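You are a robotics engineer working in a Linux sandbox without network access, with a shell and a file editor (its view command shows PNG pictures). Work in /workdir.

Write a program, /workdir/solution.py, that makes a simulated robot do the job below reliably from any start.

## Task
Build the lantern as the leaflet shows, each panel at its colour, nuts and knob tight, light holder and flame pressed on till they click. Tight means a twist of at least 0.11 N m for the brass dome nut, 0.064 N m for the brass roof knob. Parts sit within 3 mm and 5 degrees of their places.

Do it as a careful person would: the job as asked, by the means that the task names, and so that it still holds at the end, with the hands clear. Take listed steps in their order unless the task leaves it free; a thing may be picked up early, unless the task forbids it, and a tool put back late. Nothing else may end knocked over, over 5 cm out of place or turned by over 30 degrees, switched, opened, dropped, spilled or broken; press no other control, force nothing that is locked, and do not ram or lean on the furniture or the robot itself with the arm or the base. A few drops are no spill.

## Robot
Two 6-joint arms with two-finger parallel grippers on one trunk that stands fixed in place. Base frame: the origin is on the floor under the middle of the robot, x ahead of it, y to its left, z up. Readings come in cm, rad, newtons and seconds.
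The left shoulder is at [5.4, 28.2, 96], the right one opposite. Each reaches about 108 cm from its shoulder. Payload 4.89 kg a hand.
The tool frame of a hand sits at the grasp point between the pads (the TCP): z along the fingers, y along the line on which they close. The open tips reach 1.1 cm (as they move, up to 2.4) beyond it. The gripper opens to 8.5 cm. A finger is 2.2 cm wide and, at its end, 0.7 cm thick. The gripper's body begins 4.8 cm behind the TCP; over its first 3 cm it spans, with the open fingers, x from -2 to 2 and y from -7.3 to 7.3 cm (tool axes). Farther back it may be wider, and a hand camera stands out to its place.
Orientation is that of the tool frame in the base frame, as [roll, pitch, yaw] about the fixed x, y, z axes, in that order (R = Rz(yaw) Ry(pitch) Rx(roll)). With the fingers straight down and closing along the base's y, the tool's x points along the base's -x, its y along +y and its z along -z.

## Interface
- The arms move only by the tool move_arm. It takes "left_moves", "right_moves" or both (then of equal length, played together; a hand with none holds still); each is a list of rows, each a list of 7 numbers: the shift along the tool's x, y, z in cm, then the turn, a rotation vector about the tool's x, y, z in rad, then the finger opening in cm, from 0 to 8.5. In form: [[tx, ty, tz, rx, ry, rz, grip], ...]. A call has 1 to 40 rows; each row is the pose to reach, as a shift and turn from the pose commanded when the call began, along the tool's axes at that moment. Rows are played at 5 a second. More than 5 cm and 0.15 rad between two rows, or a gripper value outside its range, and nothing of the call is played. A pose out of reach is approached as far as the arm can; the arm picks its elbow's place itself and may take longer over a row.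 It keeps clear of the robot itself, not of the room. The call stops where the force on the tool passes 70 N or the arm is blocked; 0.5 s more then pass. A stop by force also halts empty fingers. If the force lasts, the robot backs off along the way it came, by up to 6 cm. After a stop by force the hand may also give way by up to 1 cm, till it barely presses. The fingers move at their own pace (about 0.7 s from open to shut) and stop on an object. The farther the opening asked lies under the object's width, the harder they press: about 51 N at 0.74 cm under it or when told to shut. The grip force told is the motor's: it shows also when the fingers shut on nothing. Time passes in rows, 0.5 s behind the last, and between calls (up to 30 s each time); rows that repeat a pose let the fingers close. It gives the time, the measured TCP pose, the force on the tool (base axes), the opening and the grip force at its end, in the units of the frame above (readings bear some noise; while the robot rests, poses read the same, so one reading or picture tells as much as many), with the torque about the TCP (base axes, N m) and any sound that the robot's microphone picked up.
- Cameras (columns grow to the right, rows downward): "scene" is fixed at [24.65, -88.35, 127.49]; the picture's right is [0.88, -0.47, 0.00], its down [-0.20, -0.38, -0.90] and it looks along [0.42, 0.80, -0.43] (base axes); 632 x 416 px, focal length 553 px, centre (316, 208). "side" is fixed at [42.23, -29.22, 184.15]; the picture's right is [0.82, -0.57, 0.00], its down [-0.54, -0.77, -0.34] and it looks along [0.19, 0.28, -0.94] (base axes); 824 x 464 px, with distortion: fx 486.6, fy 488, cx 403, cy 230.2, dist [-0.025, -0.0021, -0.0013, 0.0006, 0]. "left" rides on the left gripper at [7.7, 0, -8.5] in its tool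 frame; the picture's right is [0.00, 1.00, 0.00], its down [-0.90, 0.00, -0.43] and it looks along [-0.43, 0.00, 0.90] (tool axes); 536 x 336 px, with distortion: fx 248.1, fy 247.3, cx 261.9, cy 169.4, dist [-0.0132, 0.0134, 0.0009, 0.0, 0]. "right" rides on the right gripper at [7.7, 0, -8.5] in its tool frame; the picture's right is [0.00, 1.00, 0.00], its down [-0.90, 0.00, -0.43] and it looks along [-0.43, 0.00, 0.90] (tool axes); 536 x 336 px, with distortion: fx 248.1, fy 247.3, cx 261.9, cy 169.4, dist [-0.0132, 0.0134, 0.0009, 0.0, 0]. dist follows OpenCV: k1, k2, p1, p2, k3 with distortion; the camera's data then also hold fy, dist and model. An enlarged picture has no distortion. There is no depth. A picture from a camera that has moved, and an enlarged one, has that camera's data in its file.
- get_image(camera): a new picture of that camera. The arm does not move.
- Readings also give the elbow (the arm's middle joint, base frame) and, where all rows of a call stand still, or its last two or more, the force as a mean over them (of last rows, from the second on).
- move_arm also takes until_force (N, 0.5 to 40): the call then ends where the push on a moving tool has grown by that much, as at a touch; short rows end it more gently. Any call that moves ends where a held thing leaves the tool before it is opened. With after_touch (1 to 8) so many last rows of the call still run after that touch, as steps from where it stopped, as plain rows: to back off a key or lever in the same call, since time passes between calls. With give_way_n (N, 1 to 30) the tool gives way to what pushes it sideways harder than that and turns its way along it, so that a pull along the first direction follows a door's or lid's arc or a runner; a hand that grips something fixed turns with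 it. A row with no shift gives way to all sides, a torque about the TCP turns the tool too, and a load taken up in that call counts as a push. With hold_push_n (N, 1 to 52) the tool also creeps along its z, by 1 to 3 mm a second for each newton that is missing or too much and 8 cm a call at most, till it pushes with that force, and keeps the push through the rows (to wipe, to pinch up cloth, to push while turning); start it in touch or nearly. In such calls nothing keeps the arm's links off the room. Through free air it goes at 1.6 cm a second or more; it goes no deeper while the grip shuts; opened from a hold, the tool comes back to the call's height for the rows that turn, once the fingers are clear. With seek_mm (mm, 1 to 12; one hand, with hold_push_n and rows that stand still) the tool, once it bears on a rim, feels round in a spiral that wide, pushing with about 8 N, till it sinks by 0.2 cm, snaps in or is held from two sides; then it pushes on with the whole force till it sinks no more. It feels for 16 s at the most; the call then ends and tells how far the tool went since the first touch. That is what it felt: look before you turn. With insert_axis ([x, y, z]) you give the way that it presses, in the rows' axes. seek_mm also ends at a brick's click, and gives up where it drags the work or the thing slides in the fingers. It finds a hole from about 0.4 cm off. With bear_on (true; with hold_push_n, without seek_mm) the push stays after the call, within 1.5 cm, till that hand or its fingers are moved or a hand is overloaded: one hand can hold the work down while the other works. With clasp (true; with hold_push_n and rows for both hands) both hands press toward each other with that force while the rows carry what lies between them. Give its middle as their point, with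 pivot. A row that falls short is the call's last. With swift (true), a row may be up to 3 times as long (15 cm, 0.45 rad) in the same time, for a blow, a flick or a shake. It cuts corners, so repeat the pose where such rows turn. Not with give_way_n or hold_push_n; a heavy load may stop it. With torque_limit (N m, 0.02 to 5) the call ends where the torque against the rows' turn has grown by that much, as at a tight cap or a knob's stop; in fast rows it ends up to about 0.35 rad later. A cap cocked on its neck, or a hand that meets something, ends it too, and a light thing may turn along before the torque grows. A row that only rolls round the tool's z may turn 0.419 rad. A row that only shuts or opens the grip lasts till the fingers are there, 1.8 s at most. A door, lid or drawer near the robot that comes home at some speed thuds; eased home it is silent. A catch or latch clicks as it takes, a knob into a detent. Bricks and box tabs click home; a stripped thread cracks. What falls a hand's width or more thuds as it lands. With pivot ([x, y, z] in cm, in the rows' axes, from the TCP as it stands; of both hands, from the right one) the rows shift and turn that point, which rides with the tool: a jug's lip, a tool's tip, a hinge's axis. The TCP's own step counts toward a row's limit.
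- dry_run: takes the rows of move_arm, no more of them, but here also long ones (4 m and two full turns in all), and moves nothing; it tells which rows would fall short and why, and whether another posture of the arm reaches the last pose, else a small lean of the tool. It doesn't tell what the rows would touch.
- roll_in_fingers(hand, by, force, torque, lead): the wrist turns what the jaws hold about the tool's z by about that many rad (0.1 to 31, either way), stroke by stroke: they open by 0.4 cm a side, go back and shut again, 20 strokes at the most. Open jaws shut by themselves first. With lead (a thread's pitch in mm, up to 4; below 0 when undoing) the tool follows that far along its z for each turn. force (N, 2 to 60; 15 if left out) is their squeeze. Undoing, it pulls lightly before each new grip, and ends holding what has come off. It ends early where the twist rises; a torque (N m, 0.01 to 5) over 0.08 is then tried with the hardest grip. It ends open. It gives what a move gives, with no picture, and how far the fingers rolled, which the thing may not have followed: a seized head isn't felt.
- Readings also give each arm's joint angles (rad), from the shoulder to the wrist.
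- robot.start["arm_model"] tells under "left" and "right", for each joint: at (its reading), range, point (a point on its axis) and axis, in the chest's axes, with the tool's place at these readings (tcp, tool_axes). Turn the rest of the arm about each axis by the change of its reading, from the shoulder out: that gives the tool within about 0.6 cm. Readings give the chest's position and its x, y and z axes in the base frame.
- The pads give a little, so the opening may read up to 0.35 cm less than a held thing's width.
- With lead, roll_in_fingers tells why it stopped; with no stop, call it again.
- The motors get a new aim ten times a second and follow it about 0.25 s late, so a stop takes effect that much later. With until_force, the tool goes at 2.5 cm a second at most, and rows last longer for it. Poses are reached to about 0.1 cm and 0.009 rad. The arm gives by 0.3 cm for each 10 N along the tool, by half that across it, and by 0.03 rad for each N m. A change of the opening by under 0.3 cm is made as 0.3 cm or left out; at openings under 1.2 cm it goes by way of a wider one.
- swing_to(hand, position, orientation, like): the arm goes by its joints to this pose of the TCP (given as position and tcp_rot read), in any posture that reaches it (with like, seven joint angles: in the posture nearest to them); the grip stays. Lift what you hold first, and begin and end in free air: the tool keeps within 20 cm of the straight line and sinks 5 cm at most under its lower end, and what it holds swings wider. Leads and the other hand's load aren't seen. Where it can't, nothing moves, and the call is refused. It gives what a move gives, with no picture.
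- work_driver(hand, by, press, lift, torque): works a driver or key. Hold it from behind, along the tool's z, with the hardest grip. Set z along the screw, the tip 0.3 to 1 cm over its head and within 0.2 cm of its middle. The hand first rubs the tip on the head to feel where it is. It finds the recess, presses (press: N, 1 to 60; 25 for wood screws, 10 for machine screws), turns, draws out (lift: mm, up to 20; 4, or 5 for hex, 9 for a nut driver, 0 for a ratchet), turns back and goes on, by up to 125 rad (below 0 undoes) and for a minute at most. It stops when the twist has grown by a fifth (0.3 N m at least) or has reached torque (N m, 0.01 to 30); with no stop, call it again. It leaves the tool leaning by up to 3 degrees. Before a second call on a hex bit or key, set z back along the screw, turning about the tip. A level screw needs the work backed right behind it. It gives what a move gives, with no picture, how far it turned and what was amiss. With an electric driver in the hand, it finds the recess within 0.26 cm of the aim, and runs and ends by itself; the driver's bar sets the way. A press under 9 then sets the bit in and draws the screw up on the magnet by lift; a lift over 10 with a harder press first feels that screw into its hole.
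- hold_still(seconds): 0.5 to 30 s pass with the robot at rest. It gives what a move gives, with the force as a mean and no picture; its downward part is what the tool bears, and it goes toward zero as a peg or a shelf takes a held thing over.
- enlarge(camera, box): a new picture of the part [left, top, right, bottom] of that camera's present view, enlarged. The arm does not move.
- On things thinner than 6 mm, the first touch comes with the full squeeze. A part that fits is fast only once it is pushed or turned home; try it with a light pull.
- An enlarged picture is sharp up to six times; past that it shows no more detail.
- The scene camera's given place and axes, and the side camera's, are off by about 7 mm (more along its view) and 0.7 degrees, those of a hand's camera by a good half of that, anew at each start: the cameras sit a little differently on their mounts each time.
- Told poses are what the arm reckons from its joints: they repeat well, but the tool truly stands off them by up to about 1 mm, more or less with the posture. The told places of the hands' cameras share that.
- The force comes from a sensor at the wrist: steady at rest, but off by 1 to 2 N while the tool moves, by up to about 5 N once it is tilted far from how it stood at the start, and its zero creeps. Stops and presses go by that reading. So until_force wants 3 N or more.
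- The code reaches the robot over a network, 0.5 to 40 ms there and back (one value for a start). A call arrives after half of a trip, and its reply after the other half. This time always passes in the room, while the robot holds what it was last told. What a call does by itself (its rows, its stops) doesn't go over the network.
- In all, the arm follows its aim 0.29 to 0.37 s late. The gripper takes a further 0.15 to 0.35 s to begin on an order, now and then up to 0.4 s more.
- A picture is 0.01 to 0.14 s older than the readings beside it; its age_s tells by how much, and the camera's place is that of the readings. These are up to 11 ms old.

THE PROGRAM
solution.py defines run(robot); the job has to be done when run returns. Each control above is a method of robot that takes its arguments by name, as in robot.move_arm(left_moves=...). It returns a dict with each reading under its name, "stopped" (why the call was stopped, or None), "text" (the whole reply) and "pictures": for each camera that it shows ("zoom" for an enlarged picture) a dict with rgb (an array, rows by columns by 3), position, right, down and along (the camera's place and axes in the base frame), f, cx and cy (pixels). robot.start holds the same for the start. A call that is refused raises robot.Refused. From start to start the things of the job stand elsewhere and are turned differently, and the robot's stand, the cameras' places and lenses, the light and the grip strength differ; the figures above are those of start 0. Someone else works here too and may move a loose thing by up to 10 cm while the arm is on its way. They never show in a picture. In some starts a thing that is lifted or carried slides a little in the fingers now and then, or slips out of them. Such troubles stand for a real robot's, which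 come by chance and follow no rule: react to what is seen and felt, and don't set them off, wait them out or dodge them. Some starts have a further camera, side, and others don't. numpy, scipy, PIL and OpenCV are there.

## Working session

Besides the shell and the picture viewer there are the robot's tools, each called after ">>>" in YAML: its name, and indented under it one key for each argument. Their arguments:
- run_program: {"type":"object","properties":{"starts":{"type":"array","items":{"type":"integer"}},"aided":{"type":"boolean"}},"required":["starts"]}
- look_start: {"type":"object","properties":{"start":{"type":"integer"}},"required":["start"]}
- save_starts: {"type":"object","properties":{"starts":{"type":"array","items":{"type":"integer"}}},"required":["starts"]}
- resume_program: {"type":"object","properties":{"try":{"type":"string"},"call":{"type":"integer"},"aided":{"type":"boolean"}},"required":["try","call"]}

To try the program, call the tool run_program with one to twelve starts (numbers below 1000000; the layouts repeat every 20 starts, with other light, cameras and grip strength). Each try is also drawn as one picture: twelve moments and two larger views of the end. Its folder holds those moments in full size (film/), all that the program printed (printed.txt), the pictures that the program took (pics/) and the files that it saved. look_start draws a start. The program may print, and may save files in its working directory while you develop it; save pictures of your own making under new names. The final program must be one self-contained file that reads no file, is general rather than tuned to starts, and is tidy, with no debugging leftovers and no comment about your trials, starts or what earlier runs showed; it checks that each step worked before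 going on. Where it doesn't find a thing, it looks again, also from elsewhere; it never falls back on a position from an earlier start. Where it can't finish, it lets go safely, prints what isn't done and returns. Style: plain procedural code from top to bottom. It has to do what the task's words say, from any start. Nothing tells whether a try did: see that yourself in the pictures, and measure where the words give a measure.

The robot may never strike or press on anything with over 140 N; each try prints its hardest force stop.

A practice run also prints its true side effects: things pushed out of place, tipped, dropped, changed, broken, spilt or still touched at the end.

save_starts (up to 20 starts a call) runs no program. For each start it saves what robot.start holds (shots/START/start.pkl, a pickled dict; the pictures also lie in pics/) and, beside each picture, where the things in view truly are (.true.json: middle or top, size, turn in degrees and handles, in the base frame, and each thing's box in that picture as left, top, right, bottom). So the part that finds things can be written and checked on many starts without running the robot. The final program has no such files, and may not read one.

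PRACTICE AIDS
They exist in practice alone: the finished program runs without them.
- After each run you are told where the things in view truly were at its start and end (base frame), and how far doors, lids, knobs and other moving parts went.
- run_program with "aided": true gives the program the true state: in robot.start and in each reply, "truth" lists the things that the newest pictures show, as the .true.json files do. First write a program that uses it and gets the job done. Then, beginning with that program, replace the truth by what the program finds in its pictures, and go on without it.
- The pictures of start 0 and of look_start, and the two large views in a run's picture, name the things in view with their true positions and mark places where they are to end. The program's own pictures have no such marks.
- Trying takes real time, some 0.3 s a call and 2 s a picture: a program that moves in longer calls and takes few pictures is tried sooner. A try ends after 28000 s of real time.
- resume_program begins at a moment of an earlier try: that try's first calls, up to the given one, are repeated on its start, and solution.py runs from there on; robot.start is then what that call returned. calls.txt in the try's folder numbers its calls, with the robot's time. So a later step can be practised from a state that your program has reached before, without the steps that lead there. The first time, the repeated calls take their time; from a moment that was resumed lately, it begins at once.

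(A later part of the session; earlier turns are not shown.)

>>> run_program:
  starts: [108,109,110,111,112,113,114,115,116,117,118,119]

```text
start 108: the program ran to its end; ended at 3617 s after 1625 calls; force stops 1, the hardest at 70 N; side effects: none; picture: runs/034_start108/film.png
truly, at the start (base frame, cm): lantern base middle [82.6, -5.0, 81.9], turned -90.0 degrees; grooved corner post middle [67.8, 25.2, 80.6], turned -90.0 degrees; yellow sun panel middle [80.1, 35.1, 80.5], turned -90.0 degrees; grooved corner post middle [67.8, 18.2, 80.6], turned 0.0 degrees; green leaf panel middle [66.5, 35.2, 80.5], turned -90.0 degrees; grooved corner post middle [76.8, 25.1, 80.6], turned 90.0 degrees; blue wave panel middle [86.9, 35.1, 80.5], turned -90.0 degrees; grooved corner post middle [76.8, 18.1, 80.6], turned -90.0 degrees; pink heart panel middle [73.3, 35.2, 80.5], turned -90.0 degrees; battery tea light middle [75.6, -29.2, 76.1], turned -3.0 degrees; lantern top frame middle [86.5, -27.3, 76.1], turned -95.0 degrees; lantern roof middle [85.2, -41.8, 77.0], turned -95.0 degrees; brass dome nut middle [67.7, -18.7, 75.5], turned 70.0 degrees; brass dome nut middle [67.0, -25.7, 75.5], turned 26.0 degrees; brass dome nut middle [69.5, -29.9, 75.5], turned -142.0 degrees; brass dome nut middle [68.4, -37.8, 75.5], turned -160.0 degrees
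truly, at the end (base frame, cm): lantern base middle [75.5, -5.6, 81.9], turned -91.0 degrees; grooved corner post middle [80.4, -10.6, 81.8], turned 88.0 degrees; yellow sun panel middle [70.6, -5.6, 81.7], turned 89.0 degrees; grooved corner post middle [70.4, -10.5, 81.8], turned -3.0 degrees; green leaf panel middle [75.4, -10.6, 81.7], turned 0.0 degrees; grooved corner post middle [80.6, -0.6, 81.8], turned 179.0 degrees; blue wave panel middle [80.5, -5.6, 81.7], turned -91.0 degrees; grooved corner post middle [70.6, -0.6, 81.8], turned -89.0 degrees; pink heart panel middle [75.6, -0.6, 81.7], turned 179.0 degrees; battery tea light middle [75.5, -5.7, 77.9], turned -2.0 degrees; lantern top frame middle [75.5, -5.6, 88.3], turned 0.0 degrees; lantern roof middle [75.5, -5.6, 90.5], turned -89.0 degrees; brass dome nut middle [70.4, -10.5, 89.7], turned -20.0 degrees; brass dome nut middle [80.4, -10.7, 89.7], turned 37.0 degrees; brass dome nut middle [80.6, -0.7, 89.7], turned -125.0 degrees; brass dome nut middle [70.6, -0.5, 89.7], turned -143.0 degrees
Trying again at 279 s, as the fingers did not close on the flame.
Trying again at 626 s, as the post slipped out of the fingers.
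Trying again at 1076 s, as the post slipped out of the fingers.
Trying again at 1585 s, as the yellow does not go in.
Trying again at 1737 s, as the pink slipped out of the fingers.
Trying again at 1876 s, as the pink slipped out of the fingers.
Trying again at 2557 s, as the nut is no longer where it was seen.
Trying again at 3095 s, as the lantern has been moved.
The lantern is built.

start 109: the program ran to its end; ended at 2739 s after 1130 calls; force stops 0; side effects: none; picture: runs/034_start109/film.png
truly, at the start (base frame, cm): lantern base middle [75.9, -3.2, 81.9], turned -79.0 degrees; grooved corner post middle [66.7, 27.6, 80.6], turned -89.0 degrees; yellow sun panel middle [78.7, 37.8, 80.5], turned -89.0 degrees; grooved corner post middle [66.8, 20.6, 80.6], turned 1.0 degrees; green leaf panel middle [65.1, 37.6, 80.5], turned -89.0 degrees; grooved corner post middle [75.7, 27.8, 80.6], turned 91.0 degrees; blue wave panel middle [85.5, 38.0, 80.5], turned -89.0 degrees; grooved corner post middle [75.8, 20.8, 80.6], turned -89.0 degrees; pink heart panel middle [71.9, 37.7, 80.5], turned -89.0 degrees; battery tea light middle [67.9, -26.0, 76.1], turned -37.0 degrees; lantern top frame middle [81.6, -23.5, 76.1], turned -90.0 degrees; lantern roof middle [79.3, -36.7, 77.0], turned -93.0 degrees; brass dome nut middle [63.1, -18.5, 75.5], turned -90.0 degrees; brass dome nut middle [63.1, -23.5, 75.5], turned -90.0 degrees; brass dome nut middle [63.1, -28.5, 75.5], turned -90.0 degrees; brass dome nut middle [60.6, -33.2, 75.5], turned -111.0 degrees
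truly, at the end (base frame, cm): lantern base middle [74.9, -3.3, 81.9], turned -80.0 degrees; grooved corner post middle [80.7, -7.3, 81.8], turned 100.0 degrees; yellow sun panel middle [70.0, -4.2, 81.7], turned 100.0 degrees; grooved corner post middle [70.9, -9.1, 81.8], turned 10.0 degrees; green leaf panel middle [75.7, -8.1, 81.7], turned -170.0 degrees; grooved corner post middle [78.9, 2.5, 81.8], turned -170.0 degrees; blue wave panel middle [79.8, -2.4, 81.7], turned 100.0 degrees; grooved corner post middle [69.1, 0.8, 81.8], turned -80.0 degrees; pink heart panel middle [74.0, 1.7, 81.7], turned -170.0 degrees; battery tea light middle [74.9, -3.2, 77.9], turned -23.0 degrees; lantern top frame middle [74.9, -3.3, 88.3], turned 10.0 degrees; lantern roof middle [74.9, -3.3, 90.5], turned -79.0 degrees; brass dome nut middle [80.7, -7.4, 89.7], turned -105.0 degrees; brass dome nut middle [69.1, 0.8, 89.7], turned -69.0 degrees; brass dome nut middle [79.0, 2.5, 89.7], turned -78.0 degrees; brass dome nut middle [70.8, -9.1, 89.7], turned 120.0 degrees
The lantern is built.

start 110: the program ran to its end; ended at 2868 s after 1316 calls; force stops 0; side effects: none; picture: runs/034_start110/film.png
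truly, at the start (base frame, cm): lantern base middle [69.9, -3.2, 81.9], turned -91.0 degrees; grooved corner post middle [60.5, 28.7, 80.6], turned -88.0 degrees; yellow sun panel middle [72.5, 39.0, 80.5], turned -88.0 degrees; grooved corner post middle [60.7, 21.7, 80.6], turned 2.0 degrees; green leaf panel middle [58.9, 38.6, 80.5], turned -88.0 degrees; grooved corner post middle [69.5, 28.9, 80.6], turned 92.0 degrees; blue wave panel middle [79.3, 39.2, 80.5], turned -88.0 degrees; grooved corner post middle [69.7, 21.9, 80.6], turned -88.0 degrees; pink heart panel middle [65.7, 38.8, 80.5], turned -88.0 degrees; battery tea light middle [62.8, -27.0, 76.1], turned -91.0 degrees; lantern top frame middle [76.2, -21.4, 76.1], turned 102.0 degrees; lantern roof middle [74.3, -37.7, 77.0], turned -91.0 degrees; brass dome nut middle [56.3, -17.8, 75.5], turned -91.0 degrees; brass dome nut middle [56.2, -22.8, 75.5], turned -91.0 degrees; brass dome nut middle [56.0, -27.8, 75.5], turned -91.0 degrees; brass dome nut middle [55.9, -32.8, 75.5], turned -91.0 degrees
truly, at the end (base frame, cm): lantern base middle [69.9, -3.5, 81.9], turned -93.0 degrees; grooved corner post middle [74.6, -8.8, 81.8], turned 87.0 degrees; yellow sun panel middle [64.9, -3.3, 81.7], turned 86.0 degrees; grooved corner post middle [64.6, -8.2, 81.8], turned -3.0 degrees; green leaf panel middle [69.6, -8.5, 81.7], turned 177.0 degrees; grooved corner post middle [75.2, 1.2, 81.8], turned 176.0 degrees; blue wave panel middle [74.9, -3.8, 81.7], turned 87.0 degrees; grooved corner post middle [65.3, 1.7, 81.8], turned -92.0 degrees; pink heart panel middle [70.2, 1.4, 81.7], turned 177.0 degrees; battery tea light middle [69.9, -3.6, 77.9], turned -96.0 degrees; lantern top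 frame middle [69.9, -3.6, 88.3], turned 177.0 degrees; lantern roof middle [69.9, -3.6, 90.5], turned -92.0 degrees; brass dome nut middle [65.2, 1.8, 89.7], turned -79.0 degrees; brass dome nut middle [74.6, -8.8, 89.7], turned -107.0 degrees; brass dome nut middle [75.2, 1.2, 89.7], turned -79.0 degrees; brass dome nut middle [64.6, -8.2, 89.7], turned -67.0 degrees
Trying again at 353 s, as the flame does not click home.
Trying again at 1266 s, as something is in the way of the fingers at the pink.
The lantern is built.

start 111: the program ran to its end; ended at 786 s after 462 calls; force stops 0; side effects: none; picture: runs/034_start111/film.png
truly, at the start (base frame, cm): lantern base middle [72.0, -8.7, 81.9], turned -89.0 degrees; grooved corner post middle [58.9, 23.4, 80.6], turned -90.0 degrees; yellow sun panel middle [71.1, 33.4, 80.5], turned -90.0 degrees; grooved corner post middle [58.9, 16.4, 80.6], turned 0.0 degrees; green leaf panel middle [57.5, 33.4, 80.5], turned -90.0 degrees; grooved corner post middle [67.9, 23.4, 80.6], turned 90.0 degrees; blue wave panel middle [77.9, 33.4, 80.5], turned -90.0 degrees; grooved corner post middle [67.9, 16.4, 80.6], turned -90.0 degrees; pink heart panel middle [64.3, 33.4, 80.5], turned -90.0 degrees; battery tea light middle [64.0, -30.8, 76.1], turned -91.0 degrees; lantern top frame middle [75.8, -26.9, 76.1], turned -91.0 degrees; lantern roof middle [74.7, -41.9, 77.0], turned -157.0 degrees; brass dome nut middle [58.6, -19.7, 75.5], turned 59.0 degrees; brass dome nut middle [57.3, -26.7, 75.5], turned -91.0 degrees; brass dome nut middle [57.3, -31.7, 75.5], turned -91.0 degrees; brass dome nut middle [57.2, -36.7, 75.5], turned -91.0 degrees
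truly, at the end (base frame, cm): lantern base middle [72.0, -8.7, 81.9], turned -89.0 degrees; grooved corner post middle [58.9, 23.4, 80.6], turned -90.0 degrees; yellow sun panel middle [71.1, 33.4, 80.5], turned -90.0 degrees; grooved corner post middle [58.9, 16.4, 80.6], turned 0.0 degrees; green leaf panel middle [57.5, 33.4, 80.5], turned -90.0 degrees; grooved corner post middle [67.9, 23.4, 80.6], turned 90.0 degrees; blue wave panel middle [77.9, 33.4, 80.5], turned -90.0 degrees; grooved corner post middle [67.9, 16.4, 80.6], turned -90.0 degrees; pink heart panel middle [64.3, 33.4, 80.5], turned -90.0 degrees; battery tea light middle [71.9, -8.8, 77.9], turned -90.0 degrees; lantern top frame middle [75.8, -26.9, 76.1], turned -91.0 degrees; lantern roof middle [74.7, -41.9, 77.0], turned -157.0 degrees; brass dome nut middle [58.6, -19.7, 75.5], turned 59.0 degrees; brass dome nut middle [57.3, -26.7, 75.5], turned -91.0 degrees; brass dome nut middle [57.3, -31.7, 75.5], turned -91.0 degrees; brass dome nut middle [57.2, -36.7, 75.5], turned -91.0 degrees
Trying again at 533 s, as the flame is not to be found.
Stopped: the flame is not to be found. Not done: flame, post, post, post, post, blue panel, yellow panel, pink panel, green panel, squaring the posts, top frame, nut, nut, nut, nut, roof, knob.

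start 112: the program ran to its end; ended at 2513 s after 1029 calls; force stops 0; side effects: none; picture: runs/034_start112/film.png
truly, at the start (base frame, cm): lantern base middle [76.8, -16.3, 81.9], turned -94.0 degrees; grooved corner post middle [64.9, 14.8, 80.6], turned -98.0 degrees; yellow sun panel middle [78.3, 23.1, 80.5], turned -98.0 degrees; grooved corner post middle [63.9, 7.9, 80.6], turned -8.0 degrees; green leaf panel middle [64.8, 24.9, 80.5], turned -98.0 degrees; grooved corner post middle [73.8, 13.6, 80.6], turned 82.0 degrees; blue wave panel middle [85.0, 22.2, 80.5], turned -98.0 degrees; grooved corner post middle [72.8, 6.7, 80.6], turned -98.0 degrees; pink heart panel middle [71.6, 24.0, 80.5], turned -98.0 degrees; battery tea light middle [67.3, -40.0, 76.1], turned -174.0 degrees; lantern top frame middle [80.4, -36.4, 76.1], turned -93.0 degrees; lantern roof middle [79.6, -50.8, 77.0], turned -93.0 degrees; brass dome nut middle [62.2, -30.3, 75.5], turned -93.0 degrees; brass dome nut middle [61.9, -35.3, 75.5], turned -93.0 degrees; brass dome nut middle [60.4, -44.8, 75.5], turned -165.0 degrees; brass dome nut middle [65.0, -48.0, 75.5], turned 123.0 degrees
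truly, at the end (base frame, cm): lantern base middle [76.6, -16.3, 81.9], turned -95.0 degrees; grooved corner post middle [81.1, -21.8, 81.8], turned 84.0 degrees; yellow sun panel middle [71.7, -15.9, 81.7], turned -95.0 degrees; grooved corner post middle [71.2, -20.8, 81.8], turned -7.0 degrees; green leaf panel middle [76.2, -21.3, 81.7], turned 175.0 degrees; grooved corner post middle [82.1, -11.8, 81.8], turned 174.0 degrees; blue wave panel middle [81.6, -16.7, 81.7], turned 85.0 degrees; grooved corner post middle [72.1, -10.9, 81.8], turned -95.0 degrees; pink heart panel middle [77.1, -11.3, 81.7], turned 175.0 degrees; battery tea light middle [76.6, -16.3, 77.9], turned -165.0 degrees; lantern top frame middle [76.6, -16.3, 88.3], turned -5.0 degrees; lantern roof middle [76.6, -16.3, 90.5], turned -93.0 degrees; brass dome nut middle [72.1, -10.9, 89.7], turned -109.0 degrees; brass dome nut middle [81.1, -21.8, 89.7], turned -96.0 degrees; brass dome nut middle [82.1, -11.8, 89.7], turned -146.0 degrees; brass dome nut middle [71.2, -20.8, 89.7], turned 138.0 degrees
The lantern is built.

start 113: the program ran to its end; ended at 3280 s after 1494 calls; force stops 0; side effects: none; picture: runs/034_start113/film.png
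truly, at the start (base frame, cm): lantern base middle [71.8, -7.5, 81.9], turned -97.0 degrees; grooved corner post middle [60.4, 26.1, 80.6], turned -96.0 degrees; yellow sun panel middle [73.6, 34.8, 80.5], turned -96.0 degrees; grooved corner post middle [59.7, 19.2, 80.6], turned -6.0 degrees; green leaf panel middle [60.0, 36.2, 80.5], turned -96.0 degrees; grooved corner post middle [69.3, 25.2, 80.6], turned 84.0 degrees; blue wave panel middle [80.3, 34.1, 80.5], turned -96.0 degrees; grooved corner post middle [68.6, 18.3, 80.6], turned -96.0 degrees; pink heart panel middle [66.8, 35.5, 80.5], turned -96.0 degrees; battery tea light middle [64.8, -32.5, 76.1], turned -90.0 degrees; lantern top frame middle [76.6, -28.5, 76.1], turned -90.0 degrees; lantern roof middle [76.6, -43.0, 77.0], turned -90.0 degrees; brass dome nut middle [53.2, -18.4, 74.9], turned -4.0 degrees; brass dome nut middle [58.1, -28.5, 75.5], turned -90.0 degrees; brass dome nut middle [58.1, -33.5, 75.5], turned -90.0 degrees; brass dome nut middle [58.1, -38.5, 75.5], turned -90.0 degrees
truly, at the end (base frame, cm): lantern base middle [71.6, -7.9, 81.9], turned -98.0 degrees; grooved corner post middle [67.4, -2.3, 81.8], turned -96.0 degrees; yellow sun panel middle [66.7, -7.3, 81.7], turned 82.0 degrees; grooved corner post middle [66.0, -12.1, 81.8], turned -10.0 degrees; green leaf panel middle [71.0, -12.9, 81.7], turned 171.0 degrees; grooved corner post middle [77.2, -3.7, 81.8], turned 170.0 degrees; blue wave panel middle [76.5, -8.7, 81.7], turned 82.0 degrees; grooved corner post middle [75.9, -13.6, 81.8], turned 82.0 degrees; pink heart panel middle [72.3, -3.0, 81.7], turned 172.0 degrees; battery tea light middle [71.6, -7.9, 77.9], turned -99.0 degrees; lantern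 top frame middle [71.6, -7.9, 88.3], turned -8.0 degrees; lantern roof middle [71.6, -7.9, 90.5], turned -97.0 degrees; brass dome nut middle [67.3, -2.2, 89.7], turned 43.0 degrees; brass dome nut middle [65.9, -12.1, 89.7], turned -96.0 degrees; brass dome nut middle [77.2, -3.7, 89.7], turned -101.0 degrees; brass dome nut middle [75.8, -13.6, 89.7], turned -74.0 degrees
Trying again at 210 s, as the light slipped out of the fingers.
Trying again at 258 s, as something is in the way of the fingers at the flame.
Trying again at 308 s, as the fingers did not close on the flame.
Trying again at 359 s, as the fingers did not close on the flame.
Trying again at 413 s, as the flame lies where no hand can take it.
Trying again at 1283 s, as the pink slipped out of the fingers.
Trying again at 1777 s, as the nut slipped out of the fingers.
Trying again at 2923 s, as the roof does not go in.
The lantern is built.

start 114: the program ran to its end; ended at 2930 s after 1222 calls; force stops 0; side effects: none; picture: runs/034_start114/film.png
truly, at the start (base frame, cm): lantern base middle [80.9, -21.7, 81.9], turned -97.0 degrees; grooved corner post middle [69.9, 12.1, 80.6], turned -97.0 degrees; yellow sun panel middle [83.3, 20.4, 80.5], turned -97.0 degrees; grooved corner post middle [69.0, 5.1, 80.6], turned -7.0 degrees; green leaf panel middle [69.8, 22.2, 80.5], turned -97.0 degrees; grooved corner post middle [78.8, 10.9, 80.6], turned 83.0 degrees; blue wave panel middle [90.1, 19.5, 80.5], turned -97.0 degrees; grooved corner post middle [77.9, 4.0, 80.6], turned -97.0 degrees; pink heart panel middle [76.6, 21.3, 80.5], turned -97.0 degrees; battery tea light middle [74.3, -45.8, 76.1], turned -86.0 degrees; lantern top frame middle [85.8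, -41.0, 76.1], turned -86.0 degrees; lantern roof middle [90.3, -56.0, 77.0], turned -93.0 degrees; brass dome nut middle [66.8, -36.5, 75.5], turned 87.0 degrees; brass dome nut middle [67.3, -42.2, 75.5], turned -86.0 degrees; brass dome nut middle [67.7, -47.2, 75.5], turned -86.0 degrees; brass dome nut middle [68.0, -52.2, 75.5], turned -86.0 degrees
truly, at the end (base frame, cm): lantern base middle [80.9, -21.4, 81.9], turned -97.0 degrees; grooved corner post middle [76.5, -15.8, 81.8], turned -97.0 degrees; yellow sun panel middle [75.9, -20.8, 81.7], turned -97.0 degrees; grooved corner post middle [75.3, -25.7, 81.8], turned -5.0 degrees; green leaf panel middle [80.2, -26.3, 81.7], turned 173.0 degrees; grooved corner post middle [86.4, -17.1, 81.8], turned 173.0 degrees; blue wave panel middle [85.8, -22.0, 81.7], turned 83.0 degrees; grooved corner post middle [85.2, -27.0, 81.8], turned 82.0 degrees; pink heart panel middle [81.5, -16.5, 81.7], turned 173.0 degrees; battery tea light middle [80.9, -21.4, 77.9], turned -83.0 degrees; lantern top frame middle [80.9, -21.4, 88.3], turned -97.0 degrees; lantern roof middle [80.9, -21.4, 90.5], turned -96.0 degrees; brass dome nut middle [85.2, -27.0, 89.7], turned 165.0 degrees; brass dome nut middle [75.3, -25.7, 89.7], turned -93.0 degrees; brass dome nut middle [86.5, -17.1, 89.7], turned -67.0 degrees; brass dome nut middle [76.6, -15.8, 89.7], turned 178.0 degrees
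Trying again at 1039 s, as the pink slipped out of the fingers.
Trying again at 1838 s, as the nut slipped out of the fingers.
Trying again at 2120 s, as the nut slipped out of the fingers.
Trying again at 2634 s, as the knob slipped out of the fingers.
The lantern is built.

start 115: the program ran to its end; ended at 2680 s after 1137 calls; force stops 0; side effects: none; picture: runs/034_start115/film.png
truly, at the start (base frame, cm): lantern base middle [75.0, -6.4, 81.9], turned -86.0 degrees; grooved corner post middle [64.3, 24.8, 80.6], turned -91.0 degrees; yellow sun panel middle [76.6, 34.7, 80.5], turned -91.0 degrees; grooved corner post middle [64.2, 17.8, 80.6], turned -1.0 degrees; green leaf panel middle [63.0, 34.8, 80.5], turned -91.0 degrees; grooved corner post middle [73.3, 24.7, 80.6], turned 89.0 degrees; blue wave panel middle [83.4, 34.6, 80.5], turned -91.0 degrees; grooved corner post middle [73.2, 17.7, 80.6], turned -91.0 degrees; pink heart panel middle [69.8, 34.8, 80.5], turned -91.0 degrees; battery tea light middle [69.6, -30.9, 76.1], turned -121.0 degrees; lantern top frame middle [82.5, -26.3, 76.1], turned -94.0 degrees; lantern roof middle [81.6, -40.8, 77.0], turned -94.0 degrees; brass dome nut middle [66.4, -20.3, 75.5], turned -36.0 degrees; brass dome nut middle [64.1, -25.2, 75.5], turned -94.0 degrees; brass dome nut middle [62.4, -28.9, 75.5], turned 13.0 degrees; brass dome nut middle [61.3, -36.3, 75.5], turned -39.0 degrees
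truly, at the end (base frame, cm): lantern base middle [74.9, -6.5, 81.9], turned -86.0 degrees; grooved corner post middle [80.2, -11.1, 81.8], turned 93.0 degrees; yellow sun panel middle [69.9, -6.9, 81.7], turned 94.0 degrees; grooved corner post middle [70.3, -11.9, 81.8], turned 4.0 degrees; green leaf panel middle [75.3, -11.5, 81.7], turned -175.0 degrees; grooved corner post middle [79.6, -1.2, 81.8], turned -176.0 degrees; blue wave panel middle [79.9, -6.1, 81.7], turned -87.0 degrees; grooved corner post middle [69.6, -1.9, 81.8], turned -84.0 degrees; pink heart panel middle [74.7, -1.5, 81.7], turned -176.0 degrees; battery tea light middle [74.9, -6.6, 77.9], turned -119.0 degrees; lantern top frame middle [74.8, -6.5, 88.3], turned 4.0 degrees; lantern roof middle [74.9, -6.5, 90.5], turned -85.0 degrees; brass dome nut middle [69.6, -1.9, 89.7], turned -83.0 degrees; brass dome nut middle [80.2, -11.2, 89.7], turned -107.0 degrees; brass dome nut middle [79.5, -1.2, 89.7], turned 35.0 degrees; brass dome nut middle [70.3, -11.9, 89.7], turned -47.0 degrees
Trying again at 99 s, as the holder is no longer where it was seen.
The lantern is built.

start 116: the program ran to its end; ended at 2658 s after 1141 calls; force stops 0; side effects: none; picture: runs/034_start116/film.png
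truly, at the start (base frame, cm): lantern base middle [81.9, -11.3, 81.9], turned -92.0 degrees; grooved corner post middle [69.3, 20.9, 80.6], turned -93.0 degrees; yellow sun panel middle [82.1, 30.2, 80.5], turned -93.0 degrees; grooved corner post middle [69.0, 13.9, 80.6], turned -3.0 degrees; green leaf panel middle [68.5, 30.9, 80.5], turned -93.0 degrees; grooved corner post middle [78.3, 20.4, 80.6], turned 87.0 degrees; blue wave panel middle [88.9, 29.8, 80.5], turned -93.0 degrees; grooved corner post middle [77.9, 13.4, 80.6], turned -93.0 degrees; pink heart panel middle [75.3, 30.6, 80.5], turned -93.0 degrees; battery tea light middle [74.4, -35.7, 76.1], turned -88.0 degrees; lantern top frame middle [86.0, -31.2, 76.1], turned -88.0 degrees; lantern roof middle [86.6, -45.7, 77.0], turned -88.0 degrees; brass dome nut middle [67.3, -26.9, 75.5], turned -88.0 degrees; brass dome nut middle [67.5, -31.9, 75.5], turned -88.0 degrees; brass dome nut middle [67.7, -36.9, 75.5], turned -88.0 degrees; brass dome nut middle [72.0, -41.7, 75.5], turned -18.0 degrees
truly, at the end (base frame, cm): lantern base middle [78.9, -11.3, 81.9], turned -94.0 degrees; grooved corner post middle [83.4, -16.7, 81.8], turned 84.0 degrees; yellow sun panel middle [73.9, -10.9, 81.7], turned 85.0 degrees; grooved corner post middle [73.5, -15.9, 81.8], turned -5.0 degrees; green leaf panel middle [78.4, -16.3, 81.7], turned 176.0 degrees; grooved corner post middle [84.2, -6.7, 81.8], turned 176.0 degrees; blue wave panel middle [83.9, -11.7, 81.7], turned -94.0 degrees; grooved corner post middle [74.2, -6.0, 81.8], turned -94.0 degrees; pink heart panel middle [79.3, -6.3, 81.7], turned -4.0 degrees; battery tea light middle [78.8, -11.3, 77.9], turned -79.0 degrees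; lantern top frame middle [78.8, -11.3, 88.3], turned -4.0 degrees; lantern roof middle [78.8, -11.4, 90.5], turned -94.0 degrees; brass dome nut middle [83.5, -16.7, 89.7], turned -101.0 degrees; brass dome nut middle [73.5, -16.0, 89.7], turned -71.0 degrees; brass dome nut middle [84.2, -6.7, 89.7], turned -70.0 degrees; brass dome nut middle [74.2, -6.0, 89.7], turned 2.0 degrees
Trying again at 1627 s, as the nut is no longer where it was seen.
The lantern is built.

start 117: the program ran to its end; ended at 2717 s after 1168 calls; force stops 0; side effects: none; picture: runs/034_start117/film.png
truly, at the start (base frame, cm): lantern base middle [79.9, -21.5, 81.9], turned -93.0 degrees; grooved corner post middle [71.0, 8.8, 80.6], turned -88.0 degrees; yellow sun panel middle [82.9, 19.3, 80.5], turned -88.0 degrees; grooved corner post middle [71.3, 1.8, 80.6], turned 2.0 degrees; green leaf panel middle [69.3, 18.7, 80.5], turned -88.0 degrees; grooved corner post middle [80.0, 9.2, 80.6], turned 92.0 degrees; blue wave panel middle [89.6, 19.6, 80.5], turned -88.0 degrees; grooved corner post middle [80.3, 2.2, 80.6], turned -88.0 degrees; pink heart panel middle [76.1, 19.0, 80.5], turned -88.0 degrees; battery tea light middle [74.1, -47.9, 76.1], turned 179.0 degrees; lantern top frame middle [86.4, -43.1, 76.1], turned -91.0 degrees; lantern roof middle [82.4, -57.5, 77.0], turned -28.0 degrees; brass dome nut middle [66.1, -35.2, 75.5], turned 163.0 degrees; brass dome nut middle [66.3, -42.4, 75.5], turned 180.0 degrees; brass dome nut middle [66.6, -47.3, 75.5], turned 127.0 degrees; brass dome nut middle [70.3, -52.8, 75.5], turned 68.0 degrees
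truly, at the end (base frame, cm): lantern base middle [79.9, -21.6, 81.9], turned -93.0 degrees; grooved corner post middle [84.6, -26.8, 81.8], turned 87.0 degrees; yellow sun panel middle [75.0, -21.3, 81.7], turned -93.0 degrees; grooved corner post middle [74.6, -26.3, 81.8], turned -5.0 degrees; green leaf panel middle [79.7, -26.6, 81.7], turned 177.0 degrees; grooved corner post middle [85.1, -16.9, 81.8], turned 175.0 degrees; blue wave panel middle [84.9, -21.9, 81.7], turned -93.0 degrees; grooved corner post middle [75.2, -16.3, 81.8], turned -92.0 degrees; pink heart panel middle [80.2, -16.6, 81.7], turned 177.0 degrees; battery tea light middle [79.9, -21.6, 77.9], turned -169.0 degrees; lantern top frame middle [79.8, -21.6, 88.3], turned -93.0 degrees; lantern roof middle [79.8, -21.6, 90.5], turned -2.0 degrees; brass dome nut middle [75.2, -16.3, 89.7], turned 152.0 degrees; brass dome nut middle [74.6, -26.3, 89.7], turned 167.0 degrees; brass dome nut middle [85.2, -16.8, 89.7], turned 116.0 degrees; brass dome nut middle [84.6, -26.8, 89.7], turned 88.0 degrees
Trying again at 251 s, as something is in the way of the fingers at the flame.
The lantern is built.

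start 118: the program ran to its end; ended at 2534 s after 1036 calls; force stops 0; side effects: none; picture: runs/034_start118/film.png
truly, at the start (base frame, cm): lantern base middle [75.6, -20.4, 81.9], turned -89.0 degrees; grooved corner post middle [62.9, 9.9, 80.6], turned -90.0 degrees; yellow sun panel middle [75.2, 19.9, 80.5], turned -90.0 degrees; grooved corner post middle [62.9, 2.9, 80.6], turned 0.0 degrees; green leaf panel middle [61.6, 19.9, 80.5], turned -90.0 degrees; grooved corner post middle [71.9, 9.9, 80.6], turned 90.0 degrees; blue wave panel middle [82.0, 19.9, 80.5], turned -90.0 degrees; grooved corner post middle [71.9, 2.9, 80.6], turned -90.0 degrees; pink heart panel middle [68.4, 19.9, 80.5], turned -90.0 degrees; battery tea light middle [69.3, -49.0, 76.1], turned 114.0 degrees; lantern top frame middle [81.6, -43.5, 76.1], turned -90.0 degrees; lantern roof middle [81.6, -58.0, 77.0], turned -90.0 degrees; brass dome nut middle [62.6, -36.9, 75.5], turned 24.0 degrees; brass dome nut middle [60.5, -44.3, 75.5], turned 18.0 degrees; brass dome nut middle [61.0, -50.1, 75.5], turned -141.0 degrees; brass dome nut middle [63.1, -53.5, 75.5], turned -90.0 degrees
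truly, at the end (base frame, cm): lantern base middle [75.6, -20.5, 81.9], turned -89.0 degrees; grooved corner post middle [80.6, -25.4, 81.8], turned 89.0 degrees; yellow sun panel middle [70.6, -20.5, 81.7], turned -90.0 degrees; grooved corner post middle [70.6, -25.5, 81.8], turned 1.0 degrees; green leaf panel middle [75.6, -25.4, 81.7], turned -179.0 degrees; grooved corner post middle [80.6, -15.4, 81.8], turned -179.0 degrees; blue wave panel middle [80.7, -20.4, 81.7], turned -89.0 degrees; grooved corner post middle [70.5, -15.5, 81.8], turned -89.0 degrees; pink heart panel middle [75.6, -15.4, 81.7], turned -179.0 degrees; battery tea light middle [75.5, -20.5, 77.9], turned 129.0 degrees; lantern top frame middle [75.5, -20.5, 88.3], turned 1.0 degrees; lantern roof middle [75.6, -20.4, 90.5], turned -178.0 degrees; brass dome nut middle [70.6, -25.5, 89.7], turned 102.0 degrees; brass dome nut middle [80.5, -15.4, 89.7], turned 96.0 degrees; brass dome nut middle [80.6, -25.4, 89.7], turned -154.0 degrees; brass dome nut middle [70.5, -15.5, 89.7], turned -73.0 degrees
The lantern is built.

start 119: the program ran to its end; ended at 2991 s after 1422 calls; force stops 0; side effects: none; picture: runs/034_start119/film.png
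truly, at the start (base frame, cm): lantern base middle [86.4, -13.0, 81.9], turned -93.0 degrees; grooved corner post middle [74.3, 19.6, 80.6], turned -87.0 degrees; yellow sun panel middle [86.0, 30.2, 80.5], turned -87.0 degrees; grooved corner post middle [74.6, 12.6, 80.6], turned 3.0 degrees; green leaf panel middle [72.4, 29.5, 80.5], turned -87.0 degrees; grooved corner post middle [83.2, 20.0, 80.6], turned 93.0 degrees; blue wave panel middle [92.8, 30.5, 80.5], turned -87.0 degrees; grooved corner post middle [83.6, 13.0, 80.6], turned -87.0 degrees; pink heart panel middle [79.2, 29.8, 80.5], turned -87.0 degrees; battery tea light middle [78.6, -36.1, 76.1], turned 1.0 degrees; lantern top frame middle [91.6, -33.5, 76.1], turned -90.0 degrees; lantern roof middle [91.6, -48.0, 77.0], turned -90.0 degrees; brass dome nut middle [68.1, -24.6, 74.9], turned 110.0 degrees; brass dome nut middle [73.2, -31.9, 75.5], turned 73.0 degrees; brass dome nut middle [71.7, -39.9, 75.5], turned -112.0 degrees; brass dome nut middle [75.2, -46.0, 75.5], turned -173.0 degrees
truly, at the end (base frame, cm): lantern base middle [79.5, -12.9, 81.9], turned -94.0 degrees; grooved corner post middle [84.1, -18.2, 81.8], turned 84.0 degrees; yellow sun panel middle [74.6, -12.6, 81.7], turned -94.0 degrees; grooved corner post middle [74.2, -17.5, 81.8], turned -6.0 degrees; green leaf panel middle [79.2, -17.9, 81.7], turned 177.0 degrees; grooved corner post middle [84.9, -8.3, 81.8], turned 175.0 degrees; blue wave panel middle [84.6, -13.2, 81.7], turned 86.0 degrees; grooved corner post middle [74.9, -7.6, 81.8], turned -93.0 degrees; pink heart panel middle [79.9, -8.0, 81.7], turned -4.0 degrees; battery tea light middle [79.5, -12.9, 77.9], turned -5.0 degrees; lantern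 top frame middle [79.5, -12.9, 88.3], turned -4.0 degrees; lantern roof middle [79.5, -12.9, 90.5], turned -93.0 degrees; brass dome nut middle [74.9, -7.5, 89.7], turned 136.0 degrees; brass dome nut middle [74.2, -17.5, 89.7], turned 60.0 degrees; brass dome nut middle [84.9, -8.3, 89.7], turned -121.0 degrees; brass dome nut middle [84.1, -18.3, 89.7], turned -15.0 degrees
Trying again at 2065 s, as the nut slipped out of the fingers.
Trying again at 2386 s, as something is in the way of the fingers at the nut.
Trying again at 2428 s, as something is in the way of the fingers at the nut.
The lantern is built.
```

```bash
cd /workdir; cmp solution.py old/final_b.py; ls runs/034_start110 runs/034_start110/film | head -40; cat dev/pics.py; grep -c . runs/034_start110/calls.txt; sed -n '100,104p' runs/034_start110/calls.txt; grep -iE "snap|torque" runs/034_start110/calls.txt | head -5
```

```text
runs/034_start110:
calls.txt
film
film.png
pics
printed.txt
solution.py

runs/034_start110/film:
00_0s.png
01_67s.png
02_152s.png
03_246s.png
04_381s.png
05_726s.png
06_901s.png
07_1237s.png
08_1524s.png
09_1892s.png
10_2682s.png
11_2868s.png
import sys,glob,os,cv2,numpy as np
W=int(os.environ.get('W',400));C=int(os.environ.get('C',4))
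ims=[]
for a in sys.argv[1:]:
    run,r=a.split(':')
    d='/workdir/runs/'+run
    rows=[l.split() for l in open(d+'/calls.txt') if 'enlarge' in l]
    c=[int(x[0]) for x in rows]
    f=sorted(glob.glob(d+'/pics/*_zoom.png'),key=lambda x:int(x.split('/')[-1].split('_')[0]))
    for rr in r.split(','):
        lo,hi=(map(int,rr.split('-')) if '-' in rr else (int(rr),int(rr)))
        for i,n in enumerate(c):
            if lo<=n<=hi:
                im=cv2.imread(f[i-len(c)]); h,w=im.shape[:2]
                im=cv2.resize(im,(W,int(h*W/w)),interpolation=cv2.INTER_AREA)
                cv2.putText(im,f'{n} {rows[i][1]}s',(3,14),0,0.5,(0,255,255),1)
                ims.append(im)
H=max(i.shape[0] for i in ims)
M=np.zeros((H*((len(ims)+C-1)//C),W*C,3),'u1')
for k,i in enumerate(ims): M[k//C*H:k//C*H+i.shape[0],k%C*W:k%C*W+W]=i
cv2.imwrite(os.environ.get('O','/tmp/a.png'),M); print(len(ims))
1316
100 178.6 s move_arm
101 178.6 s enlarge
102 181.9 s move_arm
103 181.9 s enlarge
104 182.2 s enlarge
```

View /workdir/runs/034_start111/film.png

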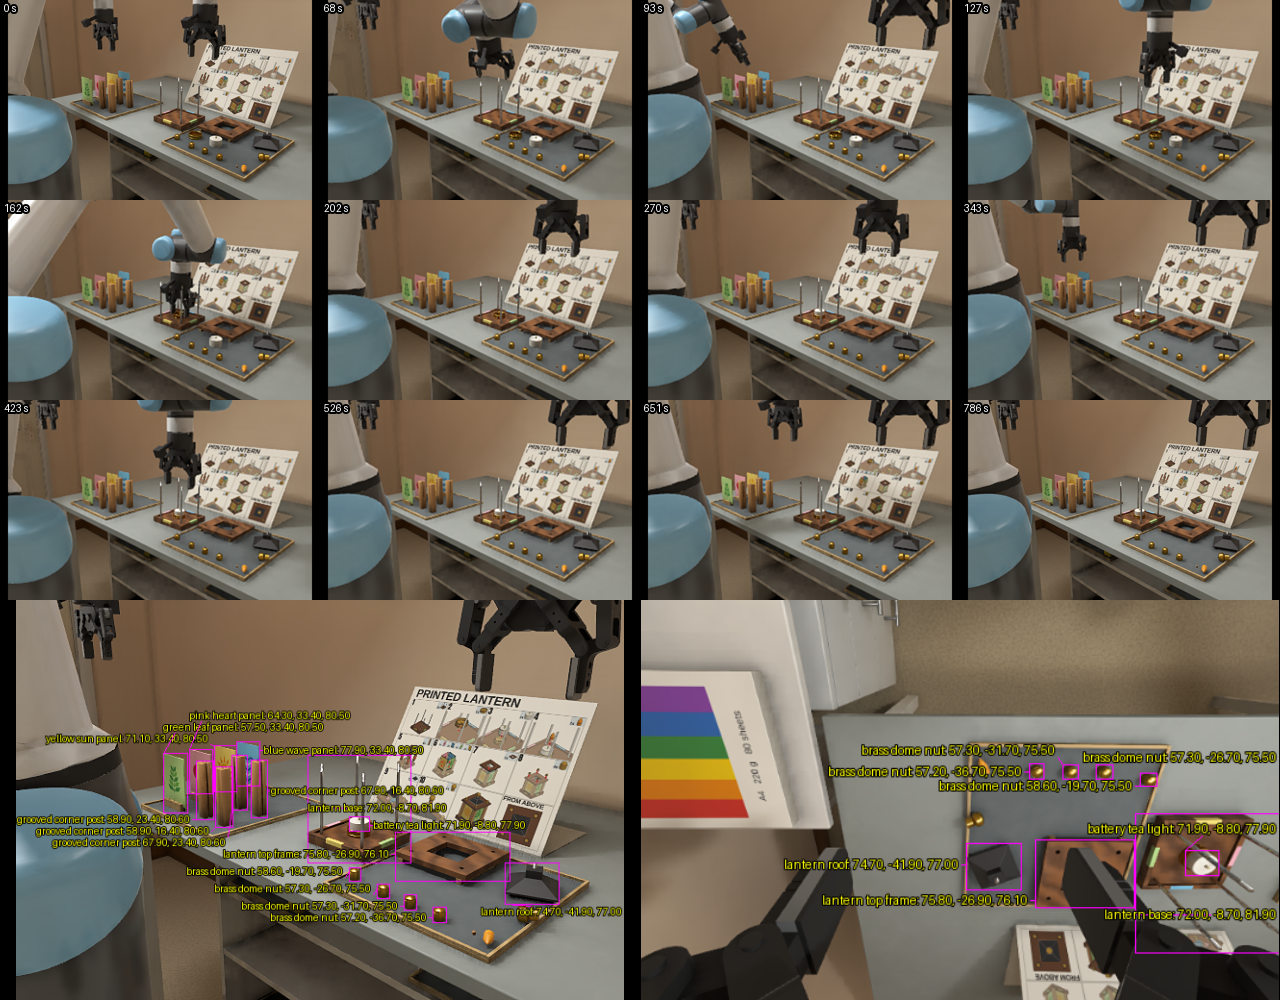

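```bash
cd /workdir; cmp solution.py old/final_b.py && echo same; wc -l solution.py; ls runs | grep '^034' | head -40; ls runs/034_start109; ls runs/034_start109/film; tail -n 40 runs/034_start109/printed.txt
```

```text
same
2093 solution.py
034_start108
034_start109
034_start110
034_start111
034_start112
034_start113
034_start114
034_start115
034_start116
034_start117
034_start118
034_start119
calls.txt
film
film.png
pics
printed.txt
solution.py
00_0s.png
01_67s.png
02_124s.png
03_226s.png
04_364s.png
05_565s.png
06_825s.png
07_1020s.png
08_1259s.png
09_1679s.png
10_2150s.png
11_2739s.png
The lantern is built.
```

```bash
cd /workdir; grep -nE "open\(|pickle|truth|\.save\(|imwrite|start [0-9]|TODO|DEBUG|debug" solution.py | head -20; sed -n 1,120p solution.py
```

```text
"""Builds the printed lantern. Lengths are in cm, angles in rad, poses are 4 x 4 matrices in the base frame."""
from itertools import product

import cv2
import numpy as np
from scipy.spatial.transform import Rotation

QUARTER = np.pi / 2
UP = np.array([0.0, 0.0, 1.0])
S = {}                                  # the robot, its latest readings and what has been found so far


class Trouble(Exception):
    """A step went wrong; it may be tried again."""


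# ---------------------------------------------------------------- geometry

def vec(*a):
    return np.array(a, float)


def norm(v):
    return float(np.linalg.norm(v))


def unit(v):
    return np.asarray(v, float) / norm(v)


def wrap(a, period=2 * np.pi):
    return (a + period / 2) % period - period / 2


def rot(v):
    return cv2.Rodrigues(np.array(v, float))[0]


def rotvec(R):
    return Rotation.from_matrix(R).as_rotvec()


def rz(a):
    return rot([0, 0, a])


def frame(p=(0, 0, 0), R=np.eye(3)):
    T = np.eye(4)
    T[:3, :3], T[:3, 3] = R, p
    return T


def inv(T):
    return frame(-T[:3, :3].T @ T[:3, 3], T[:3, :3].T)


def apply(T, p):
    return np.asarray(p, float) @ T[:3, :3].T + T[:3, 3]


def bearing(v):
    return float(np.arctan2(v[1], v[0]))


def level(a):
    return vec(np.cos(a), np.sin(a), 0)


def flatten(T):
    return frame(T[:3, 3], rz(bearing(T[:3, 0])))


def raised(T, dz):
    return frame(T[:3, 3] + dz * UP, T[:3, :3])


def at_height(T, z):
    return raised(T, z - T[2, 3])


def shifted(T, x):
    """T moved by x[:3] and turned by x[3:6] about its own origin, in the axes that T is given in."""
    return frame(T[:3, 3] + x[:3], rot(x[3:6]) @ T[:3, :3])


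def down(p, yaw=0.0, lean=0.0):
    """Tool pose with the fingers down and the camera facing along yaw; lean tips the fingers that way."""
    return frame(p, rz(yaw) @ np.diag([-1.0, 1.0, -1.0]) @ rot([0, -lean, 0]))


def box(x, y, z):
    """Corners of a box; each side is a range or a half-width."""
    sides = [s if np.ndim(s) else (-s, s) for s in (x, y, z)]
    return np.array([[a, b, c] for a in sides[0] for b in sides[1] for c in sides[2]], float)


def lathe(profile, at=(0, 0), sides=32):
    """Vertices of a round body from its (radius, height) pairs."""
    a = np.arange(sides) * 2 * np.pi / sides
    return np.concatenate([np.c_[at[0] + r * np.cos(a), at[1] + r * np.sin(a), np.full(sides, z)] for r, z in profile])


# ---------------------------------------------------------------- the arms

OTHER = {'left': 'right', 'right': 'left'}
ARM_SPAN, WRIST_SIDE, WRIST_OFFSET, HAND_LENGTH, ROLL_LIMIT = 81.7, 13.4, 10.0, 24.2, 2.97


def note(reply):
    S['now'] = reply
    S['clicked'] = S['clicked'] or 'snap' in reply['text']
    return reply


def tcp(hand):
    now = S['now']
    return frame(now[hand + '_position'], Rotation.from_euler('xyz', now[hand + '_tcp_rot']).as_matrix())


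def opening(hand):
```

```bash
cd /workdir; python3 - <<'E'
from PIL import Image, ImageDraw
import glob
ims=[]
for s in range(108,120):
    f=sorted(glob.glob(f'runs/034_start{s}/film/11_*.png'))[0]
    im=Image.open(f).convert('RGB'); print(s,f,im.size, Image.open(f'runs/034_start{s}/film.png').size)
E
for s in $(seq 108 119); do echo "== $s"; cat runs/034_start$s/printed.txt; ls runs/034_start$s/pics | grep png | tail -n 4 | tr '\n' ' '; echo; done
```

```text
108 runs/034_start108/film/11_3617s.png (640, 400) (1280, 1000)
109 runs/034_start109/film/11_2739s.png (640, 400) (1280, 1000)
110 runs/034_start110/film/11_2868s.png (640, 400) (1280, 1000)
111 runs/034_start111/film/11_786s.png (640, 400) (1280, 1000)
112 runs/034_start112/film/11_2513s.png (640, 400) (1280, 1000)
113 runs/034_start113/film/11_3280s.png (640, 400) (1280, 1000)
114 runs/034_start114/film/11_2930s.png (640, 400) (1280, 1000)
115 runs/034_start115/film/11_2680s.png (640, 400) (1280, 1000)
116 runs/034_start116/film/11_2658s.png (640, 400) (1280, 1000)
117 runs/034_start117/film/11_2717s.png (640, 400) (1280, 1000)
118 runs/034_start118/film/11_2534s.png (640, 400) (1280, 1000)
119 runs/034_start119/film/11_2991s.png (640, 400) (1280, 1000)
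== 108
Trying again at 279 s, as the fingers did not close on the flame.
Trying again at 626 s, as the post slipped out of the fingers.
Trying again at 1076 s, as the post slipped out of the fingers.
Trying again at 1585 s, as the yellow does not go in.
Trying again at 1737 s, as the pink slipped out of the fingers.
Trying again at 1876 s, as the pink slipped out of the fingers.
Trying again at 2557 s, as the nut is no longer where it was seen.
Trying again at 3095 s, as the lantern has been moved.
The lantern is built.
961_zoom.png 967_zoom.png 969_zoom.png 977_zoom.png 
== 109
The lantern is built.
993_zoom.png 995_zoom.png 997_zoom.png 998_zoom.png 
== 110
Trying again at 353 s, as the flame does not click home.
Trying again at 1266 s, as something is in the way of the fingers at the pink.
The lantern is built.
989_zoom.png 990_zoom.png 991_zoom.png 992_zoom.png 
== 111
Trying again at 533 s, as the flame is not to be found.
Stopped: the flame is not to be found. Not done: flame, post, post, post, post, blue panel, yellow panel, pink panel, green panel, squaring the posts, top frame, nut, nut, nut, nut, roof, knob.
499_zoom.png 501_zoom.png 503_zoom.png 505_zoom.png 
== 112
The lantern is built.
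988_zoom.png 992_zoom.png 993_zoom.png 995_zoom.png 
== 113
Trying again at 210 s, as the light slipped out of the fingers.
Trying again at 258 s, as something is in the way of the fingers at the flame.
Trying again at 308 s, as the fingers did not close on the flame.
Trying again at 359 s, as the fingers did not close on the flame.
Trying again at 413 s, as the flame lies where no hand can take it.
Trying again at 1283 s, as the pink slipped out of the fingers.
Trying again at 1777 s, as the nut slipped out of the fingers.
Trying again at 2923 s, as the roof does not go in.
The lantern is built.
995_zoom.png 997_zoom.png 998_zoom.png 999_zoom.png 
== 114
Trying again at 1039 s, as the pink slipped out of the fingers.
Trying again at 1838 s, as the nut slipped out of the fingers.
Trying again at 2120 s, as the nut slipped out of the fingers.
Trying again at 2634 s, as the knob slipped out of the fingers.
The lantern is built.
993_zoom.png 995_zoom.png 997_zoom.png 998_zoom.png 
== 115
Trying again at 99 s, as the holder is no longer where it was seen.
The lantern is built.
974_zoom.png 993_zoom.png 996_zoom.png 998_zoom.png 
== 116
Trying again at 1627 s, as the nut is no longer where it was seen.
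The lantern is built.
991_zoom.png 994_zoom.png 996_zoom.png 998_zoom.png 
== 117
Trying again at 251 s, as something is in the way of the fingers at the flame.
The lantern is built.
987_zoom.png 991_zoom.png 992_zoom.png 994_zoom.png 
== 118
The lantern is built.
983_zoom.png 987_zoom.png 988_zoom.png 990_zoom.png 
== 119
Trying again at 2065 s, as the nut slipped out of the fingers.
Trying again at 2386 s, as something is in the way of the fingers at the nut.
Trying again at 2428 s, as something is in the way of the fingers at the nut.
The lantern is built.
994_zoom.png 995_zoom.png 996_zoom.png 997_zoom.png 
```

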